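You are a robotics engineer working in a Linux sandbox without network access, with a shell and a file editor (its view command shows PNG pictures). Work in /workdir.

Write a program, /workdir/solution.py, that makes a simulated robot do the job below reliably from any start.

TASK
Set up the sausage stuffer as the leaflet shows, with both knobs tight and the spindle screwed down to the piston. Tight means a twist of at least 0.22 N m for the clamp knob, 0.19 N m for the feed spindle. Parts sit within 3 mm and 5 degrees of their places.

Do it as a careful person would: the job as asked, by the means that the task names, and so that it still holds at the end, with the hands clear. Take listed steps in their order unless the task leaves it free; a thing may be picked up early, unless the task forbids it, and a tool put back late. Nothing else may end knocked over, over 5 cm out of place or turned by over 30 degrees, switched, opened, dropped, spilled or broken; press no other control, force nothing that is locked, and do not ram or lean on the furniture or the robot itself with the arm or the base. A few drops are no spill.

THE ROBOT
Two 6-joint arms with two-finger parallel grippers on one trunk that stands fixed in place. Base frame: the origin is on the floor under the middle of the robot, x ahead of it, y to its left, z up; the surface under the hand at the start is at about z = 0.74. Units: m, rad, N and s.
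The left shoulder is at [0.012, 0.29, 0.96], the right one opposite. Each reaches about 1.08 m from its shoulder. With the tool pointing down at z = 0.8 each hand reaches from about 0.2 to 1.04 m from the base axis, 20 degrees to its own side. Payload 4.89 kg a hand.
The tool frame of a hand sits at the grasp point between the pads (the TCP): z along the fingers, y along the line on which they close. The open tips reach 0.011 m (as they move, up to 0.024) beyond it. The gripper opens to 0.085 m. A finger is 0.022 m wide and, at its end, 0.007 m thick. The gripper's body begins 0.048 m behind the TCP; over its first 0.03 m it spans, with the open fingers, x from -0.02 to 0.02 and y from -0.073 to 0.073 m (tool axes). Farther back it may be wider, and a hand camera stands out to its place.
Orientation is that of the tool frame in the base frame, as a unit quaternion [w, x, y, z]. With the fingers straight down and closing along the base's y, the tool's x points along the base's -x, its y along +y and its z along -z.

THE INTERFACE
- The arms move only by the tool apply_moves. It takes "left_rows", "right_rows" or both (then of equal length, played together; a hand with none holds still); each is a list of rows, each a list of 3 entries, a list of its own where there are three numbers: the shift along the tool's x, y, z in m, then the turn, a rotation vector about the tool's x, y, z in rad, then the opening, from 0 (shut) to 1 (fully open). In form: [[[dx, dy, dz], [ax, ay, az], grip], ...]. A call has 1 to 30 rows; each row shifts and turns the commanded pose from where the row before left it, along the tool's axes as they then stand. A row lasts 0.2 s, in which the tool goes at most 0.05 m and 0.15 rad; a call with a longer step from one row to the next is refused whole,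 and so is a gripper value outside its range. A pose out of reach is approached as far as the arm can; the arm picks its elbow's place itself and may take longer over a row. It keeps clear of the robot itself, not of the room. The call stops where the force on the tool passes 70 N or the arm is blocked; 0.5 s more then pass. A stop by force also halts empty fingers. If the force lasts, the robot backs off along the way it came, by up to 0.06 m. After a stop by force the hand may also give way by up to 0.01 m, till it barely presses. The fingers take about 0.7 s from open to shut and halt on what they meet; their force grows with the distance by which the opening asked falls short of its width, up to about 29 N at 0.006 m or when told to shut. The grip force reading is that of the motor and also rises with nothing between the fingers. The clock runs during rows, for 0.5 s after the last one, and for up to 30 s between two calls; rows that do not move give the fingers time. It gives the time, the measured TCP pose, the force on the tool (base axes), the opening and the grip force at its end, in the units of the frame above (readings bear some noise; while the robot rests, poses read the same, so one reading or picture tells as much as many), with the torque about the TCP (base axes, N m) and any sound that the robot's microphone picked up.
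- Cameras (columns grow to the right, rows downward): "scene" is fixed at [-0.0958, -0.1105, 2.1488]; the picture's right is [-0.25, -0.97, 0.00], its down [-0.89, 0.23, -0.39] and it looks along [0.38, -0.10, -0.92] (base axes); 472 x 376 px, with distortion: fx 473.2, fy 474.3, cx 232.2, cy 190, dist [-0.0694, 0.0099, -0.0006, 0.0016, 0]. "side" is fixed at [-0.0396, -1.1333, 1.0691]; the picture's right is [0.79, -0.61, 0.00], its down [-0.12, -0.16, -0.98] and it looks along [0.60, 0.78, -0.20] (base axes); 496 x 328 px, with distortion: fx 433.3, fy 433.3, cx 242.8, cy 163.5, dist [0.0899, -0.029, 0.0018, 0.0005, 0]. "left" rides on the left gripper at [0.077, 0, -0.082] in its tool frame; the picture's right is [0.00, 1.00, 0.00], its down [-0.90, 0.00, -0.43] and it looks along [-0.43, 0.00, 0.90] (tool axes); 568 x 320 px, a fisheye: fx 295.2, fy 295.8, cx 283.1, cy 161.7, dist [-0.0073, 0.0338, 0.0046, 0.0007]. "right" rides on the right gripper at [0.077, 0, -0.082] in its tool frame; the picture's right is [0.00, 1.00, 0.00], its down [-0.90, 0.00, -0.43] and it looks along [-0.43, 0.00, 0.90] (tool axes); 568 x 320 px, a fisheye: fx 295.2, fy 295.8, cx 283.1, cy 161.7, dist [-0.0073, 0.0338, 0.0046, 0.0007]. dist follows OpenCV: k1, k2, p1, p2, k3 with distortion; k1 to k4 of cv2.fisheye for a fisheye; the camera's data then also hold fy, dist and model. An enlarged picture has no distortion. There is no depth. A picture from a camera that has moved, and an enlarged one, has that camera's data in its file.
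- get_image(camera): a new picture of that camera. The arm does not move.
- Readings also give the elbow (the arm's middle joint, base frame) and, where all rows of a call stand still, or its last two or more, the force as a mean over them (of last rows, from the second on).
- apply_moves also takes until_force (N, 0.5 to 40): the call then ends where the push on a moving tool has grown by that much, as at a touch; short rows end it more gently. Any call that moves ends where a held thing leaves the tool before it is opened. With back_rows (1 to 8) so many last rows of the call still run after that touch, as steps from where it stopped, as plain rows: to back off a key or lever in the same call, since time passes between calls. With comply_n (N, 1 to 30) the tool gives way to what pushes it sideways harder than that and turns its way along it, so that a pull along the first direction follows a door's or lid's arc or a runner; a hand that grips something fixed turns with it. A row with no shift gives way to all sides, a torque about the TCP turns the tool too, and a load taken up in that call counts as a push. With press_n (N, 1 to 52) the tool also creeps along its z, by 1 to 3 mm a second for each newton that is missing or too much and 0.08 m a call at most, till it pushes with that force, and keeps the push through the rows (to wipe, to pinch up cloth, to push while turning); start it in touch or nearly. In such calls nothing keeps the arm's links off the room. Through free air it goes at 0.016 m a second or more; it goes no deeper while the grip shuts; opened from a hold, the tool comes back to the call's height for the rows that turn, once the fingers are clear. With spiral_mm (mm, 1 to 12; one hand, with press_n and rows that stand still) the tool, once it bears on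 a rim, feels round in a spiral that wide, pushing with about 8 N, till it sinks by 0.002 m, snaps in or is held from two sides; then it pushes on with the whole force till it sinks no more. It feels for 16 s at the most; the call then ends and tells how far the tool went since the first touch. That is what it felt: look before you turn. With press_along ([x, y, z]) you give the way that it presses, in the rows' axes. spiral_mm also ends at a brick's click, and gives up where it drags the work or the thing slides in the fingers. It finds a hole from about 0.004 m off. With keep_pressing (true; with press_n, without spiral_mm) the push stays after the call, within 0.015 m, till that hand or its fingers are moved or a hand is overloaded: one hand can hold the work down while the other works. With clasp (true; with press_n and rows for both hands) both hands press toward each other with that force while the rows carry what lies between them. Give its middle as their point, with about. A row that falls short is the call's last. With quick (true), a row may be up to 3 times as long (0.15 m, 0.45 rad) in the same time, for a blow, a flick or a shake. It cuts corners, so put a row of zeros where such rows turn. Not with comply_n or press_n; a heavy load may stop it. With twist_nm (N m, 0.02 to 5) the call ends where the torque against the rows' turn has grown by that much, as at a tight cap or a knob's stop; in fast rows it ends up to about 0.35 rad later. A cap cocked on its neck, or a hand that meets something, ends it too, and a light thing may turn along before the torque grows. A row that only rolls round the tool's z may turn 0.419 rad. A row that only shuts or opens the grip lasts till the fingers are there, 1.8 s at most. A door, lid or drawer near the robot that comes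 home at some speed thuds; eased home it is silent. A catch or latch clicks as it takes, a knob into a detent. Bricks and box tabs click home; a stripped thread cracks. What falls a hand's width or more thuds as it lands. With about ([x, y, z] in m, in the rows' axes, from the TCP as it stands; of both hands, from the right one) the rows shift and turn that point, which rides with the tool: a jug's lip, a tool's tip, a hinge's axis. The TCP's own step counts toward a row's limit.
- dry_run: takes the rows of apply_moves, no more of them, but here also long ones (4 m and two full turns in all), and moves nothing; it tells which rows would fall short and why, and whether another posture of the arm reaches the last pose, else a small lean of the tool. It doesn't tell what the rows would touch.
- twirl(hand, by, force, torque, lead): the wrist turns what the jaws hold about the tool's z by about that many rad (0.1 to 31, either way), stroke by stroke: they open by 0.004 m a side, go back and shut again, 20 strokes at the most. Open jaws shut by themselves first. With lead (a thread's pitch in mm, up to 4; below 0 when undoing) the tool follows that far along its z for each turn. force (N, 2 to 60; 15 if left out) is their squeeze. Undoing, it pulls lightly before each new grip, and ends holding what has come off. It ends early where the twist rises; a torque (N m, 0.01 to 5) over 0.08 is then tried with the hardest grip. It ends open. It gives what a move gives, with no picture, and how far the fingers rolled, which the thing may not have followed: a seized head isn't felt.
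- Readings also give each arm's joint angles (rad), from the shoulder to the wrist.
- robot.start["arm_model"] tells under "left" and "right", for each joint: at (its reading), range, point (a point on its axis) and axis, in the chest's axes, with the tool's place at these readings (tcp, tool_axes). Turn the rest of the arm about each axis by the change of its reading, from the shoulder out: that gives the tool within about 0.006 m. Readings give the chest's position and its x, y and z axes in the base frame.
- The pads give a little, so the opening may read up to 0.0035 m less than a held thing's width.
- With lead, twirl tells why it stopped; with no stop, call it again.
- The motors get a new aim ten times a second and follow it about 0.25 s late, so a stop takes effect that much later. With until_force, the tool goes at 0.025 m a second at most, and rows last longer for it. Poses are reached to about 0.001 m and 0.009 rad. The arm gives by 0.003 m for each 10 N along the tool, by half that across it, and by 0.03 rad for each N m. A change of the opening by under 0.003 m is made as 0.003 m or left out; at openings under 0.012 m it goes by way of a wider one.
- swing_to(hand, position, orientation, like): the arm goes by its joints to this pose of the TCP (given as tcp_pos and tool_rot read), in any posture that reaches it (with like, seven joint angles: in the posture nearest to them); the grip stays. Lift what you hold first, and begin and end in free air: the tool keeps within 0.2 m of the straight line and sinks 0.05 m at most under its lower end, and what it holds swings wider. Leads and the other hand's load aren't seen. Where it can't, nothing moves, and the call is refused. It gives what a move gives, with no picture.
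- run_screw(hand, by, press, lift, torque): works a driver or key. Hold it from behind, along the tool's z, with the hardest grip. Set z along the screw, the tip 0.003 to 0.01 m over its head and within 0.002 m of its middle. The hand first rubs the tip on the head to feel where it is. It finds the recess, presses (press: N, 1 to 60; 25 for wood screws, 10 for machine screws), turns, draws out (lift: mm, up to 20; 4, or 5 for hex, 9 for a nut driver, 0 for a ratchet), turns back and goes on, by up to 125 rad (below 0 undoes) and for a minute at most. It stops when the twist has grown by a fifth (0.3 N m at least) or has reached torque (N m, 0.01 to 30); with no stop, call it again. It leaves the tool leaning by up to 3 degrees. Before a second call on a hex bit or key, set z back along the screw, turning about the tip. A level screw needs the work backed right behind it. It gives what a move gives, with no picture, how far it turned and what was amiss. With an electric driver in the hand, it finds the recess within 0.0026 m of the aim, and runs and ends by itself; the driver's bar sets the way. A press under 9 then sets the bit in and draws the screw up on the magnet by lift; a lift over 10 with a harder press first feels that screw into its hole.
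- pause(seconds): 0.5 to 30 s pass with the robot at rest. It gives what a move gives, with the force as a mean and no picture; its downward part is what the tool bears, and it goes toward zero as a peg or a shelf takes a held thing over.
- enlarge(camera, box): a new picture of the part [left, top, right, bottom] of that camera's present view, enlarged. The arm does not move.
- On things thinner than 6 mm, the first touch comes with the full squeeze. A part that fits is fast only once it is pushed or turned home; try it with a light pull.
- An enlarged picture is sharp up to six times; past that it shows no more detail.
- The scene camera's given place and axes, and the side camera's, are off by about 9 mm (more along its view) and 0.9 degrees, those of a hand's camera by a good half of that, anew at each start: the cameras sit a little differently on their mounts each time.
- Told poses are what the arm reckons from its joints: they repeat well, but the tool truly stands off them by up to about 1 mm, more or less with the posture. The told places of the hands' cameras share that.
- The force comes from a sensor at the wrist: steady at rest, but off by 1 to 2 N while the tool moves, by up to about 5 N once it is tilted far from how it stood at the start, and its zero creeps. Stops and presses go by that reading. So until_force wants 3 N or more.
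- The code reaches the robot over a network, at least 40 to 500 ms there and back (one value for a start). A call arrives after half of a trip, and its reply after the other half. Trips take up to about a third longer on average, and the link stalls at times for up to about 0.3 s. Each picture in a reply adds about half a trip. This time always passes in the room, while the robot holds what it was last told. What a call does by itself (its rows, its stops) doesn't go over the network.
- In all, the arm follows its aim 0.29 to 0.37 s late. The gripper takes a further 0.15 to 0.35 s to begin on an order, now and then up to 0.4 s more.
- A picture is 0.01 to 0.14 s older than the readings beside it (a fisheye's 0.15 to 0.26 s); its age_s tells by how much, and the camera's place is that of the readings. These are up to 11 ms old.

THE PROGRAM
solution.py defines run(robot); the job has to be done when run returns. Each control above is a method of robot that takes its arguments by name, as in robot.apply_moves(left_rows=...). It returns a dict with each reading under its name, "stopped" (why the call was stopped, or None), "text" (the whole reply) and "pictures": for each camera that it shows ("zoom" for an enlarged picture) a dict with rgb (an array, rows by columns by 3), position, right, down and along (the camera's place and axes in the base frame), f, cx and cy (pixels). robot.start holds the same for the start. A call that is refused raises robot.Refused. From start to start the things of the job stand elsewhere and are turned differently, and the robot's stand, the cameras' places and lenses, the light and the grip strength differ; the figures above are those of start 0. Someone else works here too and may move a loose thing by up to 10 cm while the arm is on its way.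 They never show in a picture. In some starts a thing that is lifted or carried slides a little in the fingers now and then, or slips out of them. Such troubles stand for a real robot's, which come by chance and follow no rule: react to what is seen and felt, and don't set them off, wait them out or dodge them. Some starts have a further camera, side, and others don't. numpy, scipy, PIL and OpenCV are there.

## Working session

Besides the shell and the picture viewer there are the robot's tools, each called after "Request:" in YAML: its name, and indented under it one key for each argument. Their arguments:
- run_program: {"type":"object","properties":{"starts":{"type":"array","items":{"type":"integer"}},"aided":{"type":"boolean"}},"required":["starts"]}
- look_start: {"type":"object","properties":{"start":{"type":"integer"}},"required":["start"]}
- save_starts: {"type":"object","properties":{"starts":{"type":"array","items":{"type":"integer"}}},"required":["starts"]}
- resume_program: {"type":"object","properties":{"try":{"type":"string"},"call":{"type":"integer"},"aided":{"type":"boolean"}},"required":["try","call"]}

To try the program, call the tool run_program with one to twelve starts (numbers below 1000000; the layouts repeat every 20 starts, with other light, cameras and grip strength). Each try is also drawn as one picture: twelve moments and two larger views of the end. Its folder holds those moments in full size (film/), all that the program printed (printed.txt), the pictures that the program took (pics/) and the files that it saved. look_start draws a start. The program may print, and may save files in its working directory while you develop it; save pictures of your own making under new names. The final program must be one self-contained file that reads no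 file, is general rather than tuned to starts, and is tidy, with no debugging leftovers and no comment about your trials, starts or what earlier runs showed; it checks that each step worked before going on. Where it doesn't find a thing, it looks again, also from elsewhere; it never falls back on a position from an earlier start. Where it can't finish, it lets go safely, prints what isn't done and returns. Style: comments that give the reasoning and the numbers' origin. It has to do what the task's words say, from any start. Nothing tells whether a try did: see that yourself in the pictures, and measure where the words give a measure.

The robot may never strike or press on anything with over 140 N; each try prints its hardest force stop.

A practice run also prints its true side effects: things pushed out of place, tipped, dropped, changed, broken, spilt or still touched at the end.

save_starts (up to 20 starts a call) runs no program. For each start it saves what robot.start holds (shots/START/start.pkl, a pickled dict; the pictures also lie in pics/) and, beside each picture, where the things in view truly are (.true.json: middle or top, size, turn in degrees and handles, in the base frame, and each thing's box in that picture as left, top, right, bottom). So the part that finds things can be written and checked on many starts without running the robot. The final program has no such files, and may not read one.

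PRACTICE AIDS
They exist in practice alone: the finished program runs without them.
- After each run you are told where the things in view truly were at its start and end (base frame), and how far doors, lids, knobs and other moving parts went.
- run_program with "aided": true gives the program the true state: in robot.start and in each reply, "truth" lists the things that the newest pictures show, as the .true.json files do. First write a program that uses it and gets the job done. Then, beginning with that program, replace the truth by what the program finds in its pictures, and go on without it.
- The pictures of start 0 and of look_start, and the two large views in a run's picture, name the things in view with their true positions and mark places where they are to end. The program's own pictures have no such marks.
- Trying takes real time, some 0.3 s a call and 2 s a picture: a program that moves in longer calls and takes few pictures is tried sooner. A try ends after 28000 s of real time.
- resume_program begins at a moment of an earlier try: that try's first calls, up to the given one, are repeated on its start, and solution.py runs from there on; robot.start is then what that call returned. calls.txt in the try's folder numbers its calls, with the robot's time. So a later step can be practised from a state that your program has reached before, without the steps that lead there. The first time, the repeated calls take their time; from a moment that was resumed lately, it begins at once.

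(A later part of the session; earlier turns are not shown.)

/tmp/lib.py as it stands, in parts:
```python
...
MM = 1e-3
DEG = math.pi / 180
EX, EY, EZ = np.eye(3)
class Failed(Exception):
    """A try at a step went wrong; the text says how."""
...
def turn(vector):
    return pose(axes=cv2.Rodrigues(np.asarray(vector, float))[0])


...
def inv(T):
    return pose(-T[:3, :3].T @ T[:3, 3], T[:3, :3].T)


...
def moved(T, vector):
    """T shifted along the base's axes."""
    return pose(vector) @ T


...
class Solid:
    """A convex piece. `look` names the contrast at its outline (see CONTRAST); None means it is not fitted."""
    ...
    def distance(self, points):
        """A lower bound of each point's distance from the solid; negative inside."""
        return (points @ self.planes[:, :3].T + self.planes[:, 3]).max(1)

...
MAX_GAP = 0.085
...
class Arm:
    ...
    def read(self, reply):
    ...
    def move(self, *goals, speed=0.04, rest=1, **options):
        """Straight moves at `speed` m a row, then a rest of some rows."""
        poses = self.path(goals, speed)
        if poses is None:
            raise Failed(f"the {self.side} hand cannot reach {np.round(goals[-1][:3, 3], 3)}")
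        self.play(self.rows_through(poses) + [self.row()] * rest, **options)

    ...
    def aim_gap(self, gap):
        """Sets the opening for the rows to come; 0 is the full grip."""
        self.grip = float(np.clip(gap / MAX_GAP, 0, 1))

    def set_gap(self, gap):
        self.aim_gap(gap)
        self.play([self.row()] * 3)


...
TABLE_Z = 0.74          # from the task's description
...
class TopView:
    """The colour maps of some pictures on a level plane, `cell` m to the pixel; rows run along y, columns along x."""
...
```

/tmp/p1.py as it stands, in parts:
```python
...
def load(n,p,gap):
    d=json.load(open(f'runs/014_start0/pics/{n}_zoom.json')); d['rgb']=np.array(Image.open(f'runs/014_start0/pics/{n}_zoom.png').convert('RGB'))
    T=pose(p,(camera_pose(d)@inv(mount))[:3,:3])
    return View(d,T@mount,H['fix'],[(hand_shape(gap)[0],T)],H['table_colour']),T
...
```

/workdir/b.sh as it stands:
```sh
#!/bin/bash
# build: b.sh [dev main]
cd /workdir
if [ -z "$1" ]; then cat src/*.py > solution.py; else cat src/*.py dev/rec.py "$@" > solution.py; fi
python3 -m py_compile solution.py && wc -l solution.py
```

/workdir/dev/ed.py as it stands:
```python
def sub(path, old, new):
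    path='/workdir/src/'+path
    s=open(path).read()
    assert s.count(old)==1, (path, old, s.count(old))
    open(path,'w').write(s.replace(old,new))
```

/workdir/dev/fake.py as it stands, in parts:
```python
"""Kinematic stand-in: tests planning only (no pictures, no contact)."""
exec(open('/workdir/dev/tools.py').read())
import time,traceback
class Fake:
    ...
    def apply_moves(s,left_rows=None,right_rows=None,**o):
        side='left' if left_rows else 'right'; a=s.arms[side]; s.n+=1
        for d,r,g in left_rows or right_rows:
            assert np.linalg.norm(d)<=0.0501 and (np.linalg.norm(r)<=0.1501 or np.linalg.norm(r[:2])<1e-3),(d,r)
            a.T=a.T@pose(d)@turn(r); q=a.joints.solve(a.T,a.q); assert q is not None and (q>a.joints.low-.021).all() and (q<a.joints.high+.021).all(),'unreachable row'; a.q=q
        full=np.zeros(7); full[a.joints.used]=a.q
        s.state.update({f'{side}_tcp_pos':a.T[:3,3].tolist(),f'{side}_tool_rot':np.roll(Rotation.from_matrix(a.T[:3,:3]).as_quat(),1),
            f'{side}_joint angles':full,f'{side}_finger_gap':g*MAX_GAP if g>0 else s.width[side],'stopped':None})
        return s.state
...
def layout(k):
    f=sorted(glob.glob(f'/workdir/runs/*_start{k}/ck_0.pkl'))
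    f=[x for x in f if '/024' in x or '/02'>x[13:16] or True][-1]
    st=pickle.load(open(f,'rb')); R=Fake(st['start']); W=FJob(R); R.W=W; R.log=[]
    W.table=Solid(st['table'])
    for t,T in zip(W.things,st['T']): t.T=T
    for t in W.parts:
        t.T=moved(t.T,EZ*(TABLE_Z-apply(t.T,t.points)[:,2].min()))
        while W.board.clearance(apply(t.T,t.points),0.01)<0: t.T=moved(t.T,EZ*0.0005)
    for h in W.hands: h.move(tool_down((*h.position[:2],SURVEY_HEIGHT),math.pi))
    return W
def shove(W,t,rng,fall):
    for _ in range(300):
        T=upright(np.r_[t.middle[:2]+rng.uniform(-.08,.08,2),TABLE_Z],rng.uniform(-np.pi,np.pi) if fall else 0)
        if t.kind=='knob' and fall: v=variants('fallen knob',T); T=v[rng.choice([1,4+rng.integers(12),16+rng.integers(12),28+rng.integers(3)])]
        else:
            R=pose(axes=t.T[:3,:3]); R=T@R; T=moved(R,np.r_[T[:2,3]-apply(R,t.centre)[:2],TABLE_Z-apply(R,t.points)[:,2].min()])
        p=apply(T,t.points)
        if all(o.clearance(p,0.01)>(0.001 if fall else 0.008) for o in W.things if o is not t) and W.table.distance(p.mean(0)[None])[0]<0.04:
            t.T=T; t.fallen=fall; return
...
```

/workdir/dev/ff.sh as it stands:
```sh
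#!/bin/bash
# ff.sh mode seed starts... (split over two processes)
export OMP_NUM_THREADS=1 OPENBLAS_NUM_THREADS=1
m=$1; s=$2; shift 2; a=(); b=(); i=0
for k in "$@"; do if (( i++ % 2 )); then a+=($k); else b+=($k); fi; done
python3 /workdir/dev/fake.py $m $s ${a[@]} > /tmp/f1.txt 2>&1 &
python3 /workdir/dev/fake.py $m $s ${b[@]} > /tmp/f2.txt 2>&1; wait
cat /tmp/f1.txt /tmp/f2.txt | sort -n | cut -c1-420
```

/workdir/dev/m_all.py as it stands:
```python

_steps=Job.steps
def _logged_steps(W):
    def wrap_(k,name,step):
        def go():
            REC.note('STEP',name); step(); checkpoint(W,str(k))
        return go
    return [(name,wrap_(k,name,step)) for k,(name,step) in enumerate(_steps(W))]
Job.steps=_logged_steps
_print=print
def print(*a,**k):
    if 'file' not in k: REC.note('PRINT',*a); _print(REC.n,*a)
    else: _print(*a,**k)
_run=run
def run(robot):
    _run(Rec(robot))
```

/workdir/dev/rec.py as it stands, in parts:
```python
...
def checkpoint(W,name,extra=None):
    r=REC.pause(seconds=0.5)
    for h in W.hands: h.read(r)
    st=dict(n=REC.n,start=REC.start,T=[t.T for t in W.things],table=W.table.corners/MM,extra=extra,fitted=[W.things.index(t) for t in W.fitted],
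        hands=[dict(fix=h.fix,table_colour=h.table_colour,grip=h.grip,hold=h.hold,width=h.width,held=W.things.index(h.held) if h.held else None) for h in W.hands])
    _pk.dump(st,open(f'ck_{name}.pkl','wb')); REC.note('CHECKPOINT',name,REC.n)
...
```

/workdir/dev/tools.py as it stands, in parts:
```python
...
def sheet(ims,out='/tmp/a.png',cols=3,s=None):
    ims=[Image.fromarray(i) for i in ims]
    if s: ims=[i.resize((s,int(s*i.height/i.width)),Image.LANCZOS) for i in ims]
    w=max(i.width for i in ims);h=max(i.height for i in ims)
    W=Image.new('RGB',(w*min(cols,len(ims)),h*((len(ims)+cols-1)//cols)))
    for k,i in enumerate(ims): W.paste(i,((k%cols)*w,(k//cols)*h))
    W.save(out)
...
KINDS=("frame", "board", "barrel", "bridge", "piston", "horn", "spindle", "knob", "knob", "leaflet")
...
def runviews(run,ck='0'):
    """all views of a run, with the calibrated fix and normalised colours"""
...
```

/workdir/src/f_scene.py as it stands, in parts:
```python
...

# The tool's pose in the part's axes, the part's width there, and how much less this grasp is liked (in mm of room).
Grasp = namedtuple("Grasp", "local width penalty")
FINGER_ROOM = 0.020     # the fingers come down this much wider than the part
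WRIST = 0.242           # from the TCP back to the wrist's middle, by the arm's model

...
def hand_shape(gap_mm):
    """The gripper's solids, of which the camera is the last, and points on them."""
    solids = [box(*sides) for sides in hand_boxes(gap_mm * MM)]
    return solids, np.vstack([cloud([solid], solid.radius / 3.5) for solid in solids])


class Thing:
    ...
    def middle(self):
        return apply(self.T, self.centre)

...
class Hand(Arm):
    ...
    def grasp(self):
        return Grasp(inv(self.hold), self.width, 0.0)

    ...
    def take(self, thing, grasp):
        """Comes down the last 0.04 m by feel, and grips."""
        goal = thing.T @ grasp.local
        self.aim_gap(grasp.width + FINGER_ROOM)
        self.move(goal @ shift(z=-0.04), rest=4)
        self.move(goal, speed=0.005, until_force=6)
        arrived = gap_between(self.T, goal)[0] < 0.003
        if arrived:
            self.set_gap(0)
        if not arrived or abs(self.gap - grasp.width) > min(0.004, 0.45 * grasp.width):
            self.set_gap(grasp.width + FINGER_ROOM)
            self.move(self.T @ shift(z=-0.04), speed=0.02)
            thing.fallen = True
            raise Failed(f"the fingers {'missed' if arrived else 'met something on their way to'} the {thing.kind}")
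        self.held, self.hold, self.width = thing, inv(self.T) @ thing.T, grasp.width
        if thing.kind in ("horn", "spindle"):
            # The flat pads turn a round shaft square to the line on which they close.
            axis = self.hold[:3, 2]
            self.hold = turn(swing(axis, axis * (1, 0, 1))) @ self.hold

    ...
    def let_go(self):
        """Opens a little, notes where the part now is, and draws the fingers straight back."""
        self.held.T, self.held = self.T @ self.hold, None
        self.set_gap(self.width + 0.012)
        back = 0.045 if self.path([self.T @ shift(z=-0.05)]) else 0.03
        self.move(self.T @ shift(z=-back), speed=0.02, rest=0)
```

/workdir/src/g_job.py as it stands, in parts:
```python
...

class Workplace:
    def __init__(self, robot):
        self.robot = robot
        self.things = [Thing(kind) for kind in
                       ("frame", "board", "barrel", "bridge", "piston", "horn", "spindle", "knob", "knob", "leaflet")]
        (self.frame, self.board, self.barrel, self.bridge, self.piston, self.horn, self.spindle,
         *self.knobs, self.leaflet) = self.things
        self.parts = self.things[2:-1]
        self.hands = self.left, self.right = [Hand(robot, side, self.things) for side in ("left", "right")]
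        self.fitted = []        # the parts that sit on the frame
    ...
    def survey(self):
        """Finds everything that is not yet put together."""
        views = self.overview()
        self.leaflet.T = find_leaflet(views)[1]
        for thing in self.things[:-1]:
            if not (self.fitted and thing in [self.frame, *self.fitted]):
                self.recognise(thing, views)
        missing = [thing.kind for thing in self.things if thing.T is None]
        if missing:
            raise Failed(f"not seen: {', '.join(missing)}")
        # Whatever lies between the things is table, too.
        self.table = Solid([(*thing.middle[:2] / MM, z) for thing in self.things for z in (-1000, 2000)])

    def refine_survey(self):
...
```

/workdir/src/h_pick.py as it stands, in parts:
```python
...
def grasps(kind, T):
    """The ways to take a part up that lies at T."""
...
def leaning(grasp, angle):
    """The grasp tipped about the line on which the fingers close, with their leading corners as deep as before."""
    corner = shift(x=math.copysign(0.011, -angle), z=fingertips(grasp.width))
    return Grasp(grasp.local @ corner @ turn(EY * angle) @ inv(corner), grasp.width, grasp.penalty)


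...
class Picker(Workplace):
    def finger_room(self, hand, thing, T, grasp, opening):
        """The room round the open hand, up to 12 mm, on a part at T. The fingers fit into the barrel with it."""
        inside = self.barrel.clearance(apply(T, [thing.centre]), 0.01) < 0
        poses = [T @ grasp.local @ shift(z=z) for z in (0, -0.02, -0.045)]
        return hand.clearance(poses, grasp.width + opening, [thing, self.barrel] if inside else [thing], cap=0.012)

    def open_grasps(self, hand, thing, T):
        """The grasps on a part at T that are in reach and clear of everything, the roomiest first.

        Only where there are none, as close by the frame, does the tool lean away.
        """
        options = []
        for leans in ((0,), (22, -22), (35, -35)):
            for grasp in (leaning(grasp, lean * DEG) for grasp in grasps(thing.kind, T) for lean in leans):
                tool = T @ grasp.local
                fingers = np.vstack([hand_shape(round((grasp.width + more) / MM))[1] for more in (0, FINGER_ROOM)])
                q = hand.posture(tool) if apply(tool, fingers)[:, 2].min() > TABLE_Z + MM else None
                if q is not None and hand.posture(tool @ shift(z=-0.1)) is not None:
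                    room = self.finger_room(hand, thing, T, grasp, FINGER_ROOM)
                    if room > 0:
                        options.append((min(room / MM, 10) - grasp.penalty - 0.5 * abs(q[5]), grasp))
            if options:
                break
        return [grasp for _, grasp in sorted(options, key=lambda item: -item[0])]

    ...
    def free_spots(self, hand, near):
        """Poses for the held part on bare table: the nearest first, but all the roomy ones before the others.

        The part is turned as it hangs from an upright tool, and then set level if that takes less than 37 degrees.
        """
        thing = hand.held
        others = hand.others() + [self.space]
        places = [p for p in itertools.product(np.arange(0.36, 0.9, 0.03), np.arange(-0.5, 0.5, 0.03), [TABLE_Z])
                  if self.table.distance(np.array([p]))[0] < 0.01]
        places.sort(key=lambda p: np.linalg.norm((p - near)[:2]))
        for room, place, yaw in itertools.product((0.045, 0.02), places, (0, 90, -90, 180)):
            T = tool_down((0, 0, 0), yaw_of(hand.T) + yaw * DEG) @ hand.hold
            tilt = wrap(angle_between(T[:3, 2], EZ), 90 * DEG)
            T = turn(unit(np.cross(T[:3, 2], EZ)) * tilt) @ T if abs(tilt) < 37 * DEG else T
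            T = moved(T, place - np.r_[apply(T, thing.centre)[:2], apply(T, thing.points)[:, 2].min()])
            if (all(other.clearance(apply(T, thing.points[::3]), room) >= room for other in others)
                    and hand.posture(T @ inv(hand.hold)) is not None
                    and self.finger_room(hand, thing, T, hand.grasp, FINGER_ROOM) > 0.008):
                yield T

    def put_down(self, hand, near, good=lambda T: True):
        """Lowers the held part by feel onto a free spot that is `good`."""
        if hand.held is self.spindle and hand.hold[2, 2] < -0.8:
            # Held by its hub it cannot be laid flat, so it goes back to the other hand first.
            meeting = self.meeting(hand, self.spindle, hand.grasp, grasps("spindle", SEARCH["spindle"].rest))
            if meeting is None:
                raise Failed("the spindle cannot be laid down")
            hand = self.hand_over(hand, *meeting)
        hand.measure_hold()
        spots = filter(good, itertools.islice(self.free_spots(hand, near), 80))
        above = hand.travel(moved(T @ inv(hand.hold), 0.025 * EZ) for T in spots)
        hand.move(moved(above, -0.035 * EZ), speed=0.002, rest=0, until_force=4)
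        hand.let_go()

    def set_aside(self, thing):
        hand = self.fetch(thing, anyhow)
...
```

View /tmp/a.png

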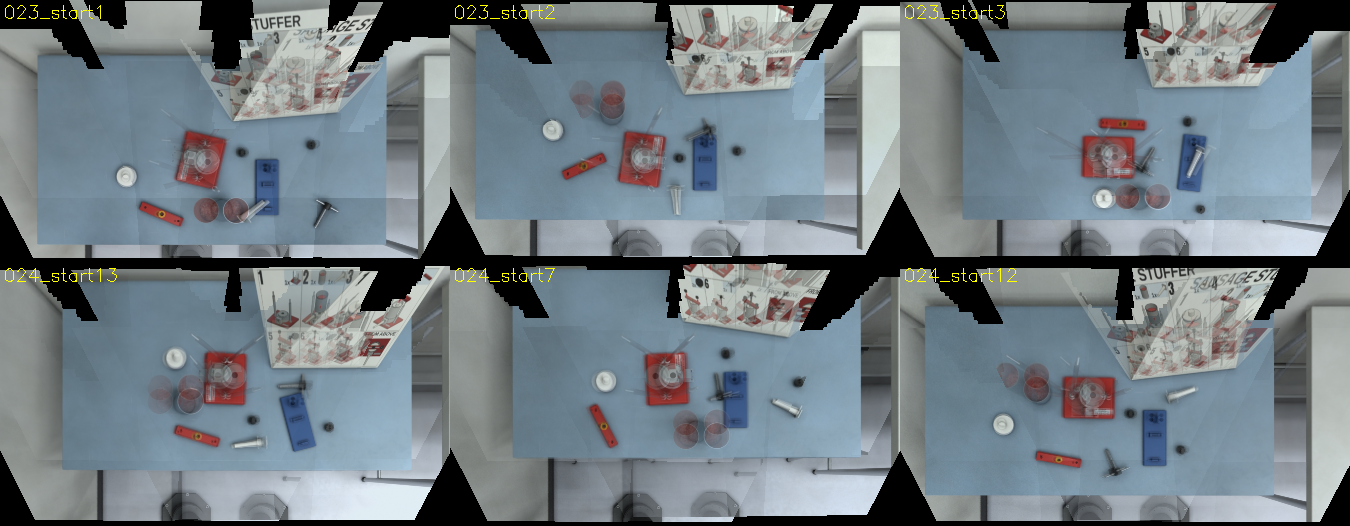

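```bash
cd /workdir && cat > /tmp/tv.py <<'EOF'
exec(open('/workdir/dev/tools.py').read())
ims=[]
for run in ['023_start%d'%k for k in range(6)]+['024_start%d'%k for k in range(6,17)]:
    vs,st=runviews(run); views=[vs[k] for k in sorted(vs)[:8]]
    top=TopView(views,TABLE_Z,0.01)
    m=top.maps['table']
    bare=cv2.erode(np.uint8(m>0.8),np.ones((13,13),np.uint8))
    x,y=np.meshgrid(np.arange(0.2,1.25,0.005),np.arange(-0.9,0.9,0.005),indexing='ij')
    u=((x-top.corner[0])/top.cell).astype(np.float32); v=((y-top.corner[1])/top.cell).astype(np.float32)
    a=cv2.remap(m,u,v,cv2.INTER_NEAREST); b=cv2.remap(bare,u,v,cv2.INTER_NEAREST)
    im=np.uint8(np.stack([a*255*(1-b),a*255,a*255*(1-b)],-1))[::-1,::-1].copy()
    cv2.rectangle(im,(80,70),(280,178),(255,0,0),1)
    cv2.putText(im,run,(3,18),0,0.6,(255,255,0),1)
    ims.append(im)
sheet(ims,cols=4)
EOF
OMP_NUM_THREADS=1 python3 /tmp/tv.py
```

```text
(no output)
```

View /tmp/a.png

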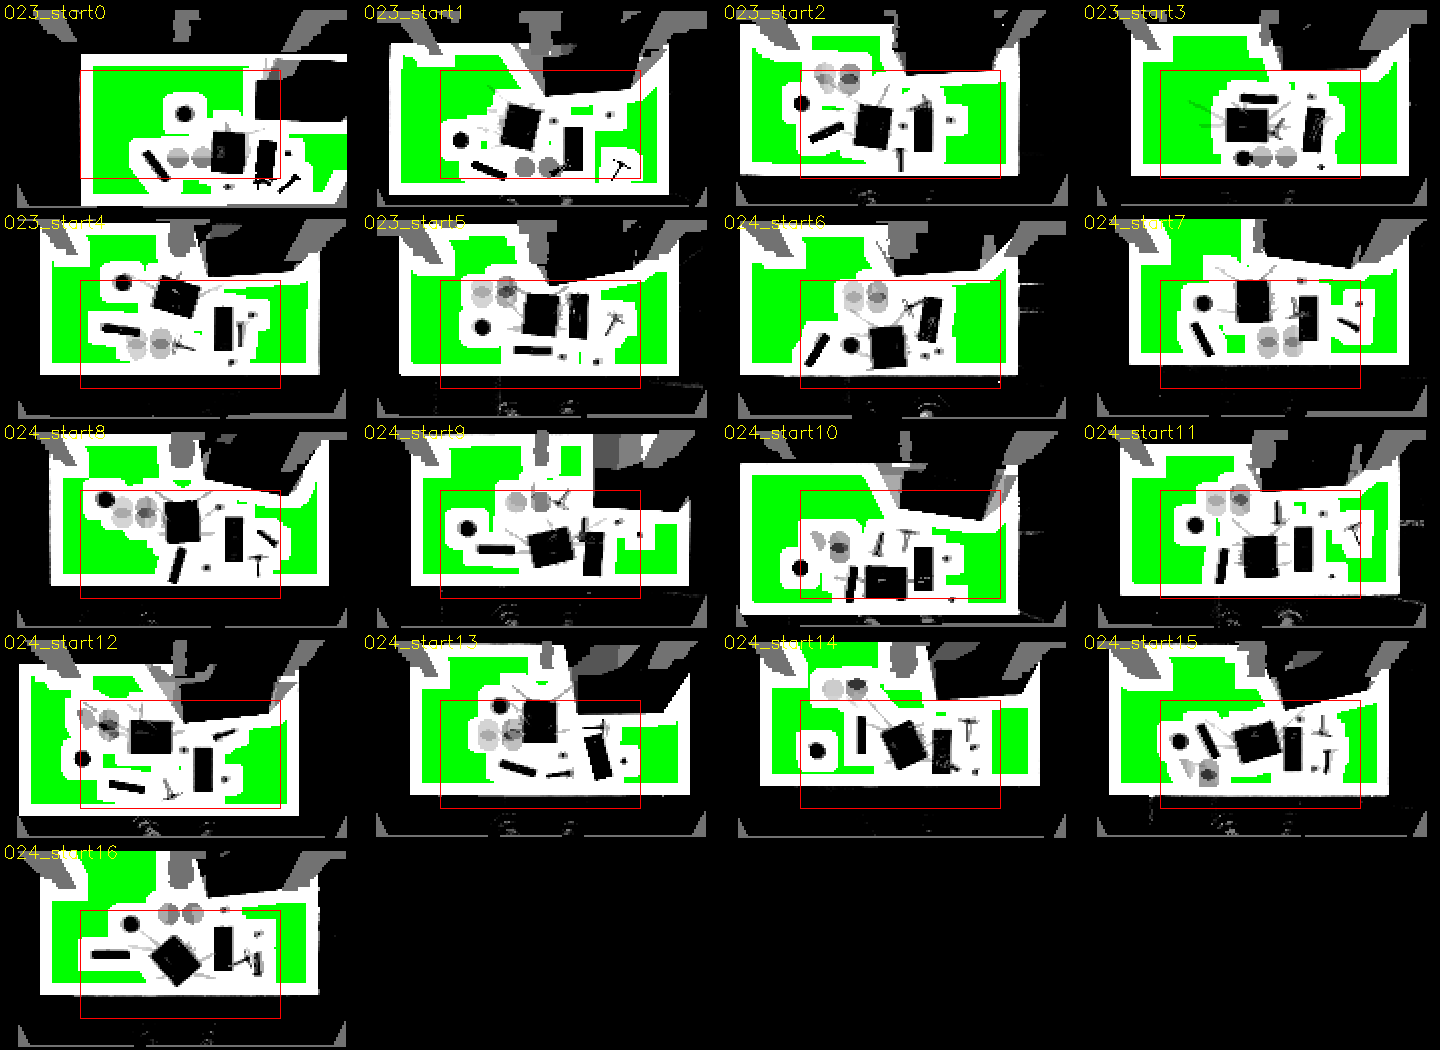

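```bash
cd /workdir && cat > /tmp/e.py <<'EOF'
exec(open('/workdir/dev/ed.py').read())
sub('g_job.py','''        # Whatever lies between the things is table, too.
        self.table = Solid([(*thing.middle[:2] / MM, z) for thing in self.things for z in (-1000, 2000)])
''','''        self.table = table_outline(views, self.things)
''')
sub('g_job.py','''class Workplace:
''','''def table_outline(views, things):
    """An upright prism round the things and round all spots that look like bare table for 0.06 m to each side."""
    top = TopView(views, TABLE_Z, 0.01)
    bare = cv2.erode(np.uint8(top.maps["table"] > 0.8), np.ones((13, 13), np.uint8))
    spots = np.vstack([top.corner + top.cell * np.argwhere(bare.T), [thing.middle[:2] for thing in things]])
    return Solid([(*spot / MM, z) for spot in spots[ConvexHull(spots).vertices] for z in (-1000, 2000)])


class Workplace:
''')
sub('h_pick.py','''        The part is turned as it hangs from an upright tool, and then set level if that takes less than 37 degrees.
        """''','''        The part is turned as it hangs from an upright tool, and then set level if that takes less than 37 degrees.
        The spots keep 0.12 m more from the table's left edge, where the forearm would come near the wall.
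        """''')
sub('h_pick.py','''                  if self.table.distance(np.array([p]))[0] < 0.01]''','''                  if self.table.distance(np.array([p, p + 0.12 * EY])).max() < 0]''')
sub('h_pick.py','''        hand.move(moved(above, -0.035 * EZ), speed=0.002, rest=0, until_force=4)
        hand.let_go()''','''        hand.move(moved(above, -0.035 * EZ), speed=0.002, rest=0, until_force=4)
        if not hand.stopped:
            raise Failed(f"the {hand.held.kind} has not touched the table")
        hand.let_go()''')
sub('f_scene.py','''# The tool's pose in the part's axes, the part's width there, and how much less this grasp is liked (in mm of room).
Grasp = namedtuple("Grasp", "local width penalty")
FINGER_ROOM = 0.020     # the fingers come down this much wider than the part
''','''# The tool's pose in the part's axes; the part's width there; how much less this grasp is liked (in mm of room);
# and how much wider than the part the fingers are as they come down.
FINGER_ROOM = 0.020
Grasp = namedtuple("Grasp", "local width penalty opening", defaults=[0.0, FINGER_ROOM])
''')
sub('f_scene.py','return Grasp(inv(self.hold), self.width, 0.0)','return Grasp(inv(self.hold), self.width)')
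sub('f_scene.py','self.aim_gap(grasp.width + FINGER_ROOM)','self.aim_gap(grasp.width + grasp.opening)')
sub('f_scene.py','self.set_gap(grasp.width + FINGER_ROOM)','self.set_gap(grasp.width + grasp.opening)')
sub('h_pick.py','''    return Grasp(grasp.local @ corner @ turn(EY * angle) @ inv(corner), grasp.width, grasp.penalty)''','''    return grasp._replace(local=grasp.local @ corner @ turn(EY * angle) @ inv(corner))''')
sub('h_pick.py','''        Only where there are none, as close by the frame, does the tool lean away.
        """
        options = []
        for leans in ((0,), (22, -22), (35, -35)):
            for grasp in (leaning(grasp, lean * DEG) for grasp in grasps(thing.kind, T) for lean in leans):
                tool = T @ grasp.local
                fingers = np.vstack([hand_shape(round((grasp.width + more) / MM))[1] for more in (0, FINGER_ROOM)])''','''        Only where there are none, as close by the frame, does the tool lean away or do the fingers open less.
        """
        options = []
        for opening, leans in itertools.product((FINGER_ROOM, 0.008), ((0,), (22, -22), (35, -35))):
            for grasp, lean in itertools.product(grasps(thing.kind, T), leans):
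                grasp = leaning(grasp, lean * DEG)._replace(opening=opening)
                tool = T @ grasp.local
                fingers = np.vstack([hand_shape(round((grasp.width + more) / MM))[1] for more in (0, opening)])''')
sub('h_pick.py','room = self.finger_room(hand, thing, T, grasp, FINGER_ROOM)','room = self.finger_room(hand, thing, T, grasp, opening)')
EOF
python3 /tmp/e.py
cat > /tmp/tab.py <<'EOF'
exec(open('/workdir/dev/tools.py').read())
out={}
for run in ['023_start%d'%k for k in range(6)]+['024_start%d'%k for k in range(6,17)]:
    vs,st=runviews(run); views=[vs[k] for k in sorted(vs)[:8]]
    out[int(run.split('start')[1])]=table_outline(views,[Thing(k,T) for k,T in zip(KINDS,st['T'])]).corners/MM
pickle.dump(out,open('/workdir/dev/tables.pkl','wb'))
print({k:(v[:,:2].min(0).round(),v[:,:2].max(0).round()) for k,v in out.items()})
EOF
OMP_NUM_THREADS=1 python3 /tmp/tab.py
python3 - <<'EOF'
s=open('/workdir/dev/fake.py').read()
s=s.replace("W.table=Solid(st['table'])","W.table=Solid(pickle.load(open('/workdir/dev/tables.pkl','rb')).get(k,st['table']))")
s=s.replace("f'{side}_joint angles':full,f'{side}_finger_gap':g*MAX_GAP if g>0 else s.width[side],'stopped':None})","f'{side}_joint angles':full,f'{side}_finger_gap':g*MAX_GAP if g>0 else s.width[side],'stopped':'touch' if o.get('until_force')==4 else None})")
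s=s.replace("W.table.distance(p.mean(0)[None])[0]<0.04","W.table.distance(p.mean(0)[None])[0]<0.01")
open('/workdir/dev/fake.py','w').write(s)
s=open('/workdir/dev/rec.py').read()
s=s.replace("extra=extra,fitted","extra=extra,space=W.space.T,fallen=[t.fallen for t in W.things],fitted")
s=s.replace("    for t,T in zip(W.things,st['T']): t.T=T\n","    for t,T in zip(W.things,st['T']): t.T=T\n    W.space.T=st.get('space',W.frame.T)\n    for t,f in zip(W.things,st.get('fallen',[])): t.fallen=f\n")
open('/workdir/dev/rec.py','w').write(s)
EOF
time dev/ff.sh n 0 13 0 4 7; dev/ff.sh m 1 5 13
```

```text
{0: (array([ 284., -832.]), array([914., 428.])), 1: (array([ 336., -583.]), array([966., 687.])), 2: (array([ 432., -530.]), array([1062.,  730.])), 3: (array([ 412., -681.]), array([1063.,  579.])), 4: (array([ 483., -637.]), array([1116.,  633.])), 5: (array([ 479., -634.]), array([1112.,  636.])), 6: (array([ 489., -529.]), array([1109.,  731.])), 7: (array([ 535., -684.]), array([1195.,  586.])), 8: (array([ 482., -681.]), array([1112.,  579.])), 9: (array([ 484., -682.]), array([1114.,  578.])), 10: (array([ 336., -528.]), array([966., 732.])), 11: (array([ 432., -637.]), array([1062.,  633.])), 12: (array([ 383., -535.]), array([1013.,  735.])), 13: (array([ 489., -686.]), array([1109.,  584.])), 14: (array([ 533., -637.]), array([1183.,  633.])), 15: (array([ 489., -584.]), array([1109.,  686.])), 16: (array([ 536., -629.]), array([1186.,  631.]))}
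0 None 9s 
4 None 15s l:frame r:knob,down,l:knob<0>(7s)
7 None 16s l:frame r:knob,down,l:knob<0>(7s)
13 None 13s l:barrel down r:frame
5 105 23s 
13 113 11s l:barrel down r:frame
real	0m28.894s
user	0m52.241s
sys	0m0.196s
```

```bash
cd /workdir && ./b.sh dev/m_all.py
```

```text
1841 solution.py
```

Request:
run_program:
  starts: [0,4,7,13,17,18,19,10]
  aided: true

```text
start 0: the program ran to its end; ended at 1043 s after 465 calls; force stops 0; side effects: none; picture: runs/027_start0/film.png
truly, at the start (base frame, m): stuffer frame middle [0.484, -0.242, 0.834], turned 177.0 degrees; stuffing horn middle [0.328, -0.534, 0.753], turned -136.0 degrees; filled barrel middle [0.449, -0.044, 0.79], turned -145.0 degrees; piston middle [0.674, -0.023, 0.756], turned 47.0 degrees; bridge middle [0.417, 0.116, 0.747], turned 37.0 degrees; clamp knob middle [0.48, -0.534, 0.75], turned 2.0 degrees; clamp knob middle [0.318, -0.238, 0.75], turned -114.0 degrees; feed spindle middle [0.35, -0.424, 0.766], turned -168.0 degrees; drying board middle [0.436, -0.427, 0.759], turned -97.0 degrees; leaflet middle [0.74, -0.588, 0.873], turned -92.0 degrees
truly, at the end (base frame, m): stuffer frame middle [0.484, -0.242, 0.834], turned 177.0 degrees; stuffing horn middle [0.491, -0.121, 0.774], turned 177.0 degrees; filled barrel middle [0.484, -0.248, 0.842], turned -164.0 degrees; piston middle [0.484, -0.247, 0.88], turned 24.0 degrees; bridge middle [0.484, -0.247, 0.909], turned -3.0 degrees; clamp knob middle [0.554, -0.251, 0.926], turned 158.0 degrees; clamp knob middle [0.414, -0.243, 0.926], turned 24.0 degrees; feed spindle middle [0.484, -0.247, 0.951], turned -33.0 degrees
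53 Try 1: the barrel slipped out of the right hand.

start 4: the program ran to its end; ended at 1156 s after 461 calls; force stops 0; side effects: none; picture: runs/027_start4/film.png
truly, at the start (base frame, m): stuffer frame middle [0.806, 0.016, 0.834], turned -107.0 degrees; stuffing horn middle [0.617, -0.302, 0.753], turned -88.0 degrees; filled barrel middle [0.565, 0.124, 0.79], turned -165.0 degrees; piston middle [0.87, 0.279, 0.756], turned 159.0 degrees; bridge middle [0.642, 0.29, 0.747], turned -97.0 degrees; clamp knob middle [0.714, -0.353, 0.75], turned -68.0 degrees; clamp knob middle [0.486, -0.256, 0.75], turned -177.0 degrees; feed spindle middle [0.558, -0.026, 0.752], turned 163.0 degrees; drying board middle [0.65, -0.22, 0.759], turned -90.0 degrees; leaflet middle [1.018, -0.345, 0.873], turned -85.0 degrees
truly, at the end (base frame, m): stuffer frame middle [0.786, 0.028, 0.834], turned -107.0 degrees; stuffing horn middle [0.67, 0.064, 0.774], turned -107.0 degrees; filled barrel middle [0.791, 0.026, 0.842], turned -131.0 degrees; piston middle [0.791, 0.025, 0.88], turned 168.0 degrees; bridge middle [0.792, 0.027, 0.909], turned 73.0 degrees; clamp knob middle [0.77, -0.041, 0.926], turned 77.0 degrees; clamp knob middle [0.811, 0.093, 0.926], turned 9.0 degrees; feed spindle middle [0.792, 0.027, 0.951], turned -16.0 degrees

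start 7: the program ran to its end; ended at 1153 s after 455 calls; force stops 0; side effects: none; picture: runs/027_start7/film.png
truly, at the start (base frame, m): stuffer frame middle [0.782, 0.029, 0.834], turned 3.0 degrees; stuffing horn middle [0.669, -0.443, 0.753], turned 153.0 degrees; filled barrel middle [0.574, -0.09, 0.79], turned 65.0 degrees; piston middle [0.771, 0.273, 0.756], turned -74.0 degrees; bridge middle [0.596, 0.282, 0.747], turned 28.0 degrees; clamp knob middle [0.765, -0.493, 0.75], turned -38.0 degrees; clamp knob middle [0.878, -0.208, 0.75], turned -162.0 degrees; feed spindle middle [0.752, -0.178, 0.752], turned -78.0 degrees; drying board middle [0.7, -0.245, 0.759], turned -90.0 degrees
truly, at the end (base frame, m): stuffer frame middle [0.763, 0.04, 0.834], turned 0.0 degrees; stuffing horn middle [0.764, -0.081, 0.774], turned 0.0 degrees; filled barrel middle [0.763, 0.045, 0.842], turned 65.0 degrees; piston middle [0.763, 0.045, 0.88], turned -94.0 degrees; bridge middle [0.763, 0.045, 0.909], turned 0.0 degrees; clamp knob middle [0.693, 0.045, 0.926], turned 139.0 degrees; clamp knob middle [0.833, 0.046, 0.926], turned 7.0 degrees; feed spindle middle [0.763, 0.045, 0.951], turned -9.0 degrees

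start 13: the program ran to its end; ended at 1153 s after 531 calls; force stops 0; side effects: none; picture: runs/027_start13/film.png
truly, at the start (base frame, m): stuffer frame middle [0.783, -0.002, 0.834], turned 178.0 degrees; stuffing horn middle [0.525, -0.09, 0.753], turned -173.0 degrees; filled barrel middle [0.686, 0.16, 0.79], turned 10.0 degrees; piston middle [0.859, 0.195, 0.756], turned -109.0 degrees; bridge middle [0.556, 0.109, 0.747], turned 73.0 degrees; clamp knob middle [0.618, -0.112, 0.75], turned 47.0 degrees; clamp knob middle [0.589, -0.415, 0.75], turned 150.0 degrees; feed spindle middle [0.753, -0.269, 0.752], turned -2.0 degrees; drying board middle [0.613, -0.292, 0.759], turned -75.0 degrees; leaflet middle [0.924, -0.397, 0.873], turned -90.0 degrees
truly, at the end (base frame, m): stuffer frame middle [0.748, 0.015, 0.834], turned -176.0 degrees; stuffing horn middle [0.739, 0.136, 0.774], turned -176.0 degrees; filled barrel middle [0.748, 0.01, 0.842], turned 83.0 degrees; piston middle [0.748, 0.01, 0.88], turned -125.0 degrees; bridge middle [0.749, 0.01, 0.909], turned -176.0 degrees; clamp knob middle [0.818, 0.016, 0.926], turned 169.0 degrees; clamp knob middle [0.678, 0.005, 0.926], turned -60.0 degrees; feed spindle middle [0.749, 0.01, 0.951], turned -4.0 degrees
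76 Try 1: the frame has not come nearer.
97 Try 2: the frame has not come nearer.

start 17: the program ran to its end; ended at 1046 s after 480 calls; force stops 0; side effects: none; picture: runs/027_start17/film.png
truly, at the start (base frame, m): stuffer frame middle [0.644, -0.012, 0.834], turned 176.0 degrees; stuffing horn middle [0.458, -0.282, 0.766], turned 88.0 degrees; filled barrel middle [0.479, 0.199, 0.79], turned -96.0 degrees; piston middle [0.626, 0.273, 0.756], turned -76.0 degrees; bridge middle [0.432, -0.078, 0.747], turned 66.0 degrees; clamp knob middle [0.549, -0.387, 0.75], turned 21.0 degrees; clamp knob middle [0.667, -0.379, 0.75], turned 114.0 degrees; feed spindle middle [0.649, -0.236, 0.756], turned -134.0 degrees; drying board middle [0.533, -0.265, 0.759], turned -81.0 degrees; leaflet middle [0.926, -0.291, 0.873], turned -95.0 degrees
truly, at the end (base frame, m): stuffer frame middle [0.644, -0.012, 0.834], turned 176.0 degrees; stuffing horn middle [0.651, 0.109, 0.774], turned 176.0 degrees; filled barrel middle [0.643, -0.017, 0.842], turned -112.0 degrees; piston middle [0.644, -0.017, 0.88], turned -100.0 degrees; bridge middle [0.644, -0.017, 0.909], turned -4.0 degrees; clamp knob middle [0.713, -0.021, 0.926], turned 180.0 degrees; clamp knob middle [0.573, -0.013, 0.926], turned -90.0 degrees; feed spindle middle [0.644, -0.017, 0.951], turned -14.0 degrees
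83 Try 1: the barrel was moved.
95 Try 2: the barrel slipped out of the left hand.

start 18: the program ran to its end; ended at 936 s after 436 calls; force stops 0; side effects: none; picture: runs/027_start18/film.png
truly, at the start (base frame, m): stuffer frame middle [0.574, 0.022, 0.834], turned 176.0 degrees; stuffing horn middle [0.373, 0.052, 0.753], turned -146.0 degrees; filled barrel middle [0.562, 0.249, 0.79], turned 96.0 degrees; piston middle [0.483, 0.498, 0.756], turned -87.0 degrees; bridge middle [0.397, 0.23, 0.747], turned -44.0 degrees; clamp knob middle [0.33, -0.283, 0.75], turned -9.0 degrees; clamp knob middle [0.384, -0.055, 0.75], turned 134.0 degrees; feed spindle middle [0.579, -0.176, 0.755], turned -76.0 degrees; drying board middle [0.427, -0.193, 0.759], turned -91.0 degrees; leaflet middle [0.9, -0.198, 0.873], turned -86.0 degrees
truly, at the end (base frame, m): stuffer frame middle [0.574, 0.022, 0.834], turned 176.0 degrees; stuffing horn middle [0.581, 0.143, 0.774], turned 176.0 degrees; filled barrel middle [0.574, 0.017, 0.842], turned 74.0 degrees; piston middle [0.574, 0.017, 0.88], turned -131.0 degrees; bridge middle [0.574, 0.017, 0.909], turned -4.0 degrees; clamp knob middle [0.643, 0.013, 0.926], turned 138.0 degrees; clamp knob middle [0.504, 0.021, 0.926], turned -90.0 degrees; feed spindle middle [0.574, 0.017, 0.951], turned -13.0 degrees

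start 19: the program ran to its end; ended at 1088 s after 425 calls; force stops 0; side effects: none; picture: runs/027_start19/film.png
truly, at the start (base frame, m): stuffer frame middle [0.462, 0.011, 0.834], turned -165.0 degrees; stuffing horn middle [0.699, -0.052, 0.753], turned -141.0 degrees; filled barrel middle [0.675, 0.137, 0.79], turned 89.0 degrees; piston middle [0.761, 0.326, 0.756], turned -90.0 degrees; bridge middle [0.475, 0.454, 0.747], turned 111.0 degrees; clamp knob middle [0.57, -0.272, 0.75], turned 6.0 degrees; clamp knob middle [0.718, -0.199, 0.75], turned 12.0 degrees; feed spindle middle [0.526, -0.373, 0.752], turned 94.0 degrees; drying board middle [0.55, -0.17, 0.759], turned -90.0 degrees
truly, at the end (base frame, m): stuffer frame middle [0.462, 0.011, 0.834], turned -165.0 degrees; stuffing horn middle [0.432, 0.128, 0.774], turned -165.0 degrees; filled barrel middle [0.464, 0.006, 0.842], turned 64.0 degrees; piston middle [0.464, 0.007, 0.88], turned -114.0 degrees; bridge middle [0.464, 0.006, 0.909], turned 15.0 degrees; clamp knob middle [0.396, -0.012, 0.926], turned 155.0 degrees; clamp knob middle [0.531, 0.024, 0.926], turned 177.0 degrees; feed spindle middle [0.464, 0.006, 0.951], turned -15.0 degrees

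start 10: the program ran to its end; ended at 1042 s after 452 calls; force stops 0; side effects: none; picture: runs/027_start10/film.png
truly, at the start (base frame, m): stuffer frame middle [0.432, 0.066, 0.834], turned -93.0 degrees; stuffing horn middle [0.624, 0.096, 0.753], turned 77.0 degrees; filled barrel middle [0.591, 0.292, 0.79], turned -107.0 degrees; piston middle [0.506, 0.487, 0.756], turned 174.0 degrees; bridge middle [0.425, 0.237, 0.747], turned -9.0 degrees; clamp knob middle [0.553, -0.233, 0.75], turned -122.0 degrees; clamp knob middle [0.348, -0.263, 0.75], turned 52.0 degrees; feed spindle middle [0.641, -0.033, 0.752], turned 80.0 degrees; drying board middle [0.5, -0.12, 0.759], turned -90.0 degrees; leaflet middle [0.867, -0.219, 0.873], turned -99.0 degrees
truly, at the end (base frame, m): stuffer frame middle [0.433, 0.066, 0.834], turned -93.0 degrees; stuffing horn middle [0.312, 0.072, 0.774], turned -93.0 degrees; filled barrel middle [0.438, 0.065, 0.842], turned -160.0 degrees; piston middle [0.438, 0.066, 0.88], turned 121.0 degrees; bridge middle [0.437, 0.066, 0.909], turned -93.0 degrees; clamp knob middle [0.441, 0.136, 0.926], turned 66.0 degrees; clamp knob middle [0.434, -0.004, 0.926], turned -134.0 degrees; feed spindle middle [0.437, 0.066, 0.951], turned -24.0 degrees
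143 Try 1: the bridge slipped out of the left hand.
341 Try 1: the spindle slipped out of the right hand.
```

```bash
cd /workdir && cat l.sh; W=230 ./l.sh 027_start13 64 122 | grep -v "fit .* check" | cut -c1-230
```

```text
#!/bin/bash
# l.sh run [from-pattern] : compact log
d=$(ls -d /workdir/runs/$1* | tail -1)
sed -e 's/STOP stopped in row \([0-9]*\) ([a-z]* hand): the force on the tool changed.*/TOUCH \1/' -e 's/_rows//' $d/log.txt | sed -n "${2:-1},${3:-\$}p" | cut -c1-${W:-260}
   # fit 76 sight_frame 0.97 d [-1.64, 2.01, 0.11, 0.11, -0.04, 1.91]
   # PRINT Try 1: the frame has not come nearer.
78 mv right=30 t=168.7 p=[0.4225,-0.601,1.2001] F=[0.2,0.1,-0.1] M=[-0.03,0.04,0.0] gap=0.0601 g=0.0 q6=-0.806  
79 mv right=2 t=169.9 p=[0.4228,-0.6007,1.2] F=[0.51,0.02,-0.28] M=[-0.01,0.1,0.0] gap=0.0601 g=0.1 q6=-0.806  
81 mv left=19 t=174.6 p=[0.765,0.0071,0.9942] F=[0.57,0.54,-0.19] M=[-0.08,0.01,-0.01] gap=0.0852 g=0.1 q6=-0.164  
   # fit 82 fit 0.92 d [-0.87, 1.94, -0.1, -0.06, 0.11, -0.16]
84 mv left=19 t=179.6 p=[0.419,0.3802,1.198] F=[0.89,0.93,-0.33] M=[-0.11,0.13,0.0] gap=0.0852 g=0.1 q6=-0.274  
86 mv right=24 t=185.3 p=[0.7684,0.0035,0.9963] F=[0.24,-0.67,-0.09] M=[0.13,0.02,-0.01] gap=0.0852 g=0.0 q6=-0.166  
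   # fit 87 fit 0.91 d [0.82, -1.68, -0.08, 0.09, -0.07, 0.16]
89 mv right=18 t=190.1 p=[0.7649,0.064,0.8383] F=[0.31,-0.4,0.2] M=[0.08,0.01,0.03] gap=0.0852 g=0.0 q6=-1.141  
   # fit 90 fit 0.97 d [-0.29, -0.35, -0.37, 0.07, -0.04, 0.02]
   # fit 90 fit 0.94 d [0.12, 0.12, -0.07, -0.06, 0.03, 0.0]
91 mv right=5 t=192.2 p=[0.7644,0.0622,0.8291] F=[0.32,-0.29,0.17] M=[0.01,0.03,0.01] gap=0.068 g=0.0 q6=-1.155  
92 mv right=13 until_force=6 t=195.5 p=[0.7643,0.0628,0.7888] F=[0.1,-0.6,0.4] M=[0.08,0.02,0.01] gap=0.068 g=0.0 q6=-1.152  
93 mv right=3 t=197.4 p=[0.7642,0.0628,0.7888] F=[0.33,-0.41,0.51] M=[0.08,-0.56,-0.09] gap=0.048 g=33.0 q6=-1.152  
94 mv right=13 until_force=25 t=200.8 p=[0.743,0.0738,0.7872] F=[15.69,-7.33,-0.45] M=[-0.1,-0.31,0.75] gap=0.0488 g=33.5 q6=-1.148  
95 mv right=3 t=203.0 p=[0.7429,0.0739,0.7873] F=[0.87,-0.87,-0.14] M=[0.08,0.05,0.0] gap=0.0601 g=0.0 q6=-1.148  
96 mv right=6 t=204.9 p=[0.7378,0.0778,0.8347] F=[-0.3,-0.3,-0.8] M=[0.03,-0.04,-0.01] gap=0.0601 g=0.1 q6=-1.127  
   # fit 97 sight_frame 0.96 d [-2.06, 2.09, -0.17, 0.1, -0.05, 1.8]
   # PRINT Try 2: the frame has not come nearer.
99 mv left=3 t=206.7 p=[0.4205,0.3914,1.2006] F=[0.74,0.76,0.23] M=[-0.09,0.1,0.0] gap=0.0852 g=0.1 q6=-0.298  
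101 mv right=30 t=213.7 p=[0.4213,-0.5997,1.2026] F=[0.6,0.1,-0.3] M=[-0.03,0.08,-0.01] gap=0.0601 g=0.1 q6=-0.801  
102 mv right=2 t=214.8 p=[0.4217,-0.5995,1.2025] F=[0.36,0.09,-0.27] M=[-0.03,0.07,0.0] gap=0.0601 g=0.1 q6=-0.799  
103 mv left=14 t=218.3 p=[0.7709,0.3416,1.2006] F=[0.23,0.49,-0.15] M=[-0.1,0.02,0.0] gap=0.0852 g=0.0 q6=-0.079  
106 mv left=12 t=221.9 p=[0.5297,0.3394,1.1987] F=[1.02,1.0,-0.37] M=[-0.17,0.2,0.01] gap=0.0852 g=0.1 q6=-0.113  
109 mv right=19 t=226.9 p=[0.772,-0.2014,1.1991] F=[0.02,-0.6,-0.09] M=[0.1,0.04,-0.01] gap=0.0601 g=0.0 q6=0.124  
112 mv right=12 t=230.4 p=[0.5297,-0.2003,1.1988] F=[0.51,-0.38,-0.16] M=[0.02,0.1,0.0] gap=0.0601 g=0.0 q6=0.175  
115 pause seconds=0.5 t=252.7 p=[0.5297,-0.2003,1.1988] F=[0.69,-0.48,-0.24] M=[0.09,0.11,-0.01] gap=0.0601 g=0.0 q6=0.175  
   # CHECKPOINT 1 115
   # STEP fitting the horn
117 mv left=9 t=256.1 p=[0.4199,0.3895,1.2] F=[0.73,0.61,-0.52] M=[-0.09,0.11,0.01] gap=0.0852 g=0.0 q6=-0.293  
119 mv right=13 t=259.6 p=[0.5258,-0.0907,0.9121] F=[0.65,-0.25,0.05] M=[0.0,0.04,-0.01] gap=0.0852 g=0.0 q6=-0.237  
   # fit 120 fit 0.99 d [0.35, 0.67, 1.01, 0.11, -0.15, 1.65]
122 mv right=17 t=264.3 p=[0.5255,-0.0897,0.9131] F=[0.36,-0.18,-0.15] M=[0.09,0.04,0.01] gap=0.0852 g=0.1 q6=1.333  
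   # fit 123 fit 0.98 d [-0.45, -1.82, -0.43, -0.27, 0.13, 0.75]
   # fit 123 fit 0.98 d [0.09, -1.34, 0.41, -0.23, 0.04, 0.27]
125 mv right=24 t=271.1 p=[0.5261,-0.0944,0.8195] F=[0.51,0.09,-0.01] M=[0.0,0.12,0.0] gap=0.0852 g=0.0 q6=-1.29  
   # fit 126 fit 1.0 d [0.21, -0.88, 0.4, 0.05, -0.02, -0.47]
   # fit 126 fit 0.99 d [-0.03, -0.42, -0.08, 0.16, -0.03, -0.0]
127 mv right=5 t=273.8 p=[0.5258,-0.0947,0.81] F=[0.58,-0.03,-0.07] M=[0.0,0.17,0.0] gap=0.038 g=0.2 q6=-1.286  
128 mv right=13 until_force=6 t=277.1 p=[0.5263,-0.0993,0.7704] F=[0.4,0.2,0.2] M=[-0.04,0.07,0.01] gap=0.038 g=0.0 q6=-1.295  
129 mv right=3 t=279.0 p=[0.5263,-0.0993,0.7705] F=[0.55,0.35,0.13] M=[-0.07,0.08,0.0] gap=0.0192 g=32.9 q6=-1.295  
130 mv right=9 t=281.6 p=[0.5262,-0.0993,0.8208] F=[0.66,-0.1,-1.11] M=[0.0,0.07,-0.01] gap=0.0192 g=32.8 q6=-1.295  
132 mv right=27 t=288.1 p=[0.7393,0.1246,0.8385] F=[0.45,-0.15,-0.34] M=[0.01,0.09,0.0] gap=0.0192 g=32.8 q6=-1.129  
   # fit 133 measure_hold 0.9 d [-0.41, -0.11, 1.05, 0.14, -0.4, -0.2]
   # fit 134 sight_frame 0.97 d [0.11, -1.12, 0.37, 0.03, -0.03, -0.02]
135 mv right=3 t=289.9 p=[0.7394,0.1246,0.8303] F=[0.34,-0.01,-0.49] M=[-0.07,0.04,0.02] gap=0.0192 g=32.7 q6=-1.119  
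136 mv right=8 t=292.2 p=[0.739,0.1254,0.8298] F=[0.58,-0.28,-0.37] M=[0.04,0.1,0.0] gap=0.0192 g=32.6 q6=-1.117  
137 mv right=12 t=295.4 p=[0.7392,0.1255,0.831] F=[0.19,-0.22,-0.5] M=[0.04,0.02,0.01] gap=0.0192 g=32.8 q6=-1.119  
138 mv right=8 t=297.8 p=[0.7394,0.1255,0.8309] F=[0.47,-0.08,-0.52] M=[0.01,0.09,0.01] gap=0.0192 g=32.1 q6=-1.119  
139 mv right=15 until_force=4 t=301.5 p=[0.7393,0.1253,0.823] F=[0.6,0.2,-0.2] M=[-0.05,0.1,0.02] gap=0.0192 g=32.3 q6=-1.119  
140 mv right=21 until_force=6 t=306.4 p=[0.7396,0.1251,0.7913] F=[-0.7,0.0,4.6] M=[-0.09,0.01,0.06] gap=0.0192 g=32.8 q6=-1.119  
   # fit 141 measure_hold 0.85 d [-0.32, 0.0, 0.12, 0.09, 1.43, -0.0]
142 mv right=15 t=310.4 p=[0.7396,0.1245,0.8351] F=[0.15,-0.05,-0.88] M=[-0.02,-0.01,0.0] gap=0.0192 g=32.4 q6=-1.119  
   # fit 143 measure_hold 0.91 d [0.45, -0.01, -0.21, -0.13, -2.03, -0.08]
   # fit 144 sight_frame 0.97 d [-0.05, 0.2, 0.06, 0.02, -0.02, 0.0]
145 mv right=3 t=312.3 p=[0.7396,0.1245,0.8301] F=[0.23,-0.06,-0.41] M=[-0.03,0.02,0.03] gap=0.0192 g=33.0 q6=-1.117  
146 mv right=14 until_force=4 t=315.8 p=[0.7397,0.1245,0.8239] F=[0.4,1.6,1.2] M=[-0.07,0.06,0.04] gap=0.0192 g=32.8 q6=-1.117  
147 mv right=21 until_force=6 t=317.6 p=[0.7393,0.1251,0.8204] F=[0.1,1.8,-0.8] M=[0.02,0.12,-0.01] gap=0.0192 g=32.3 q6=-1.119 TOUCH 6
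```

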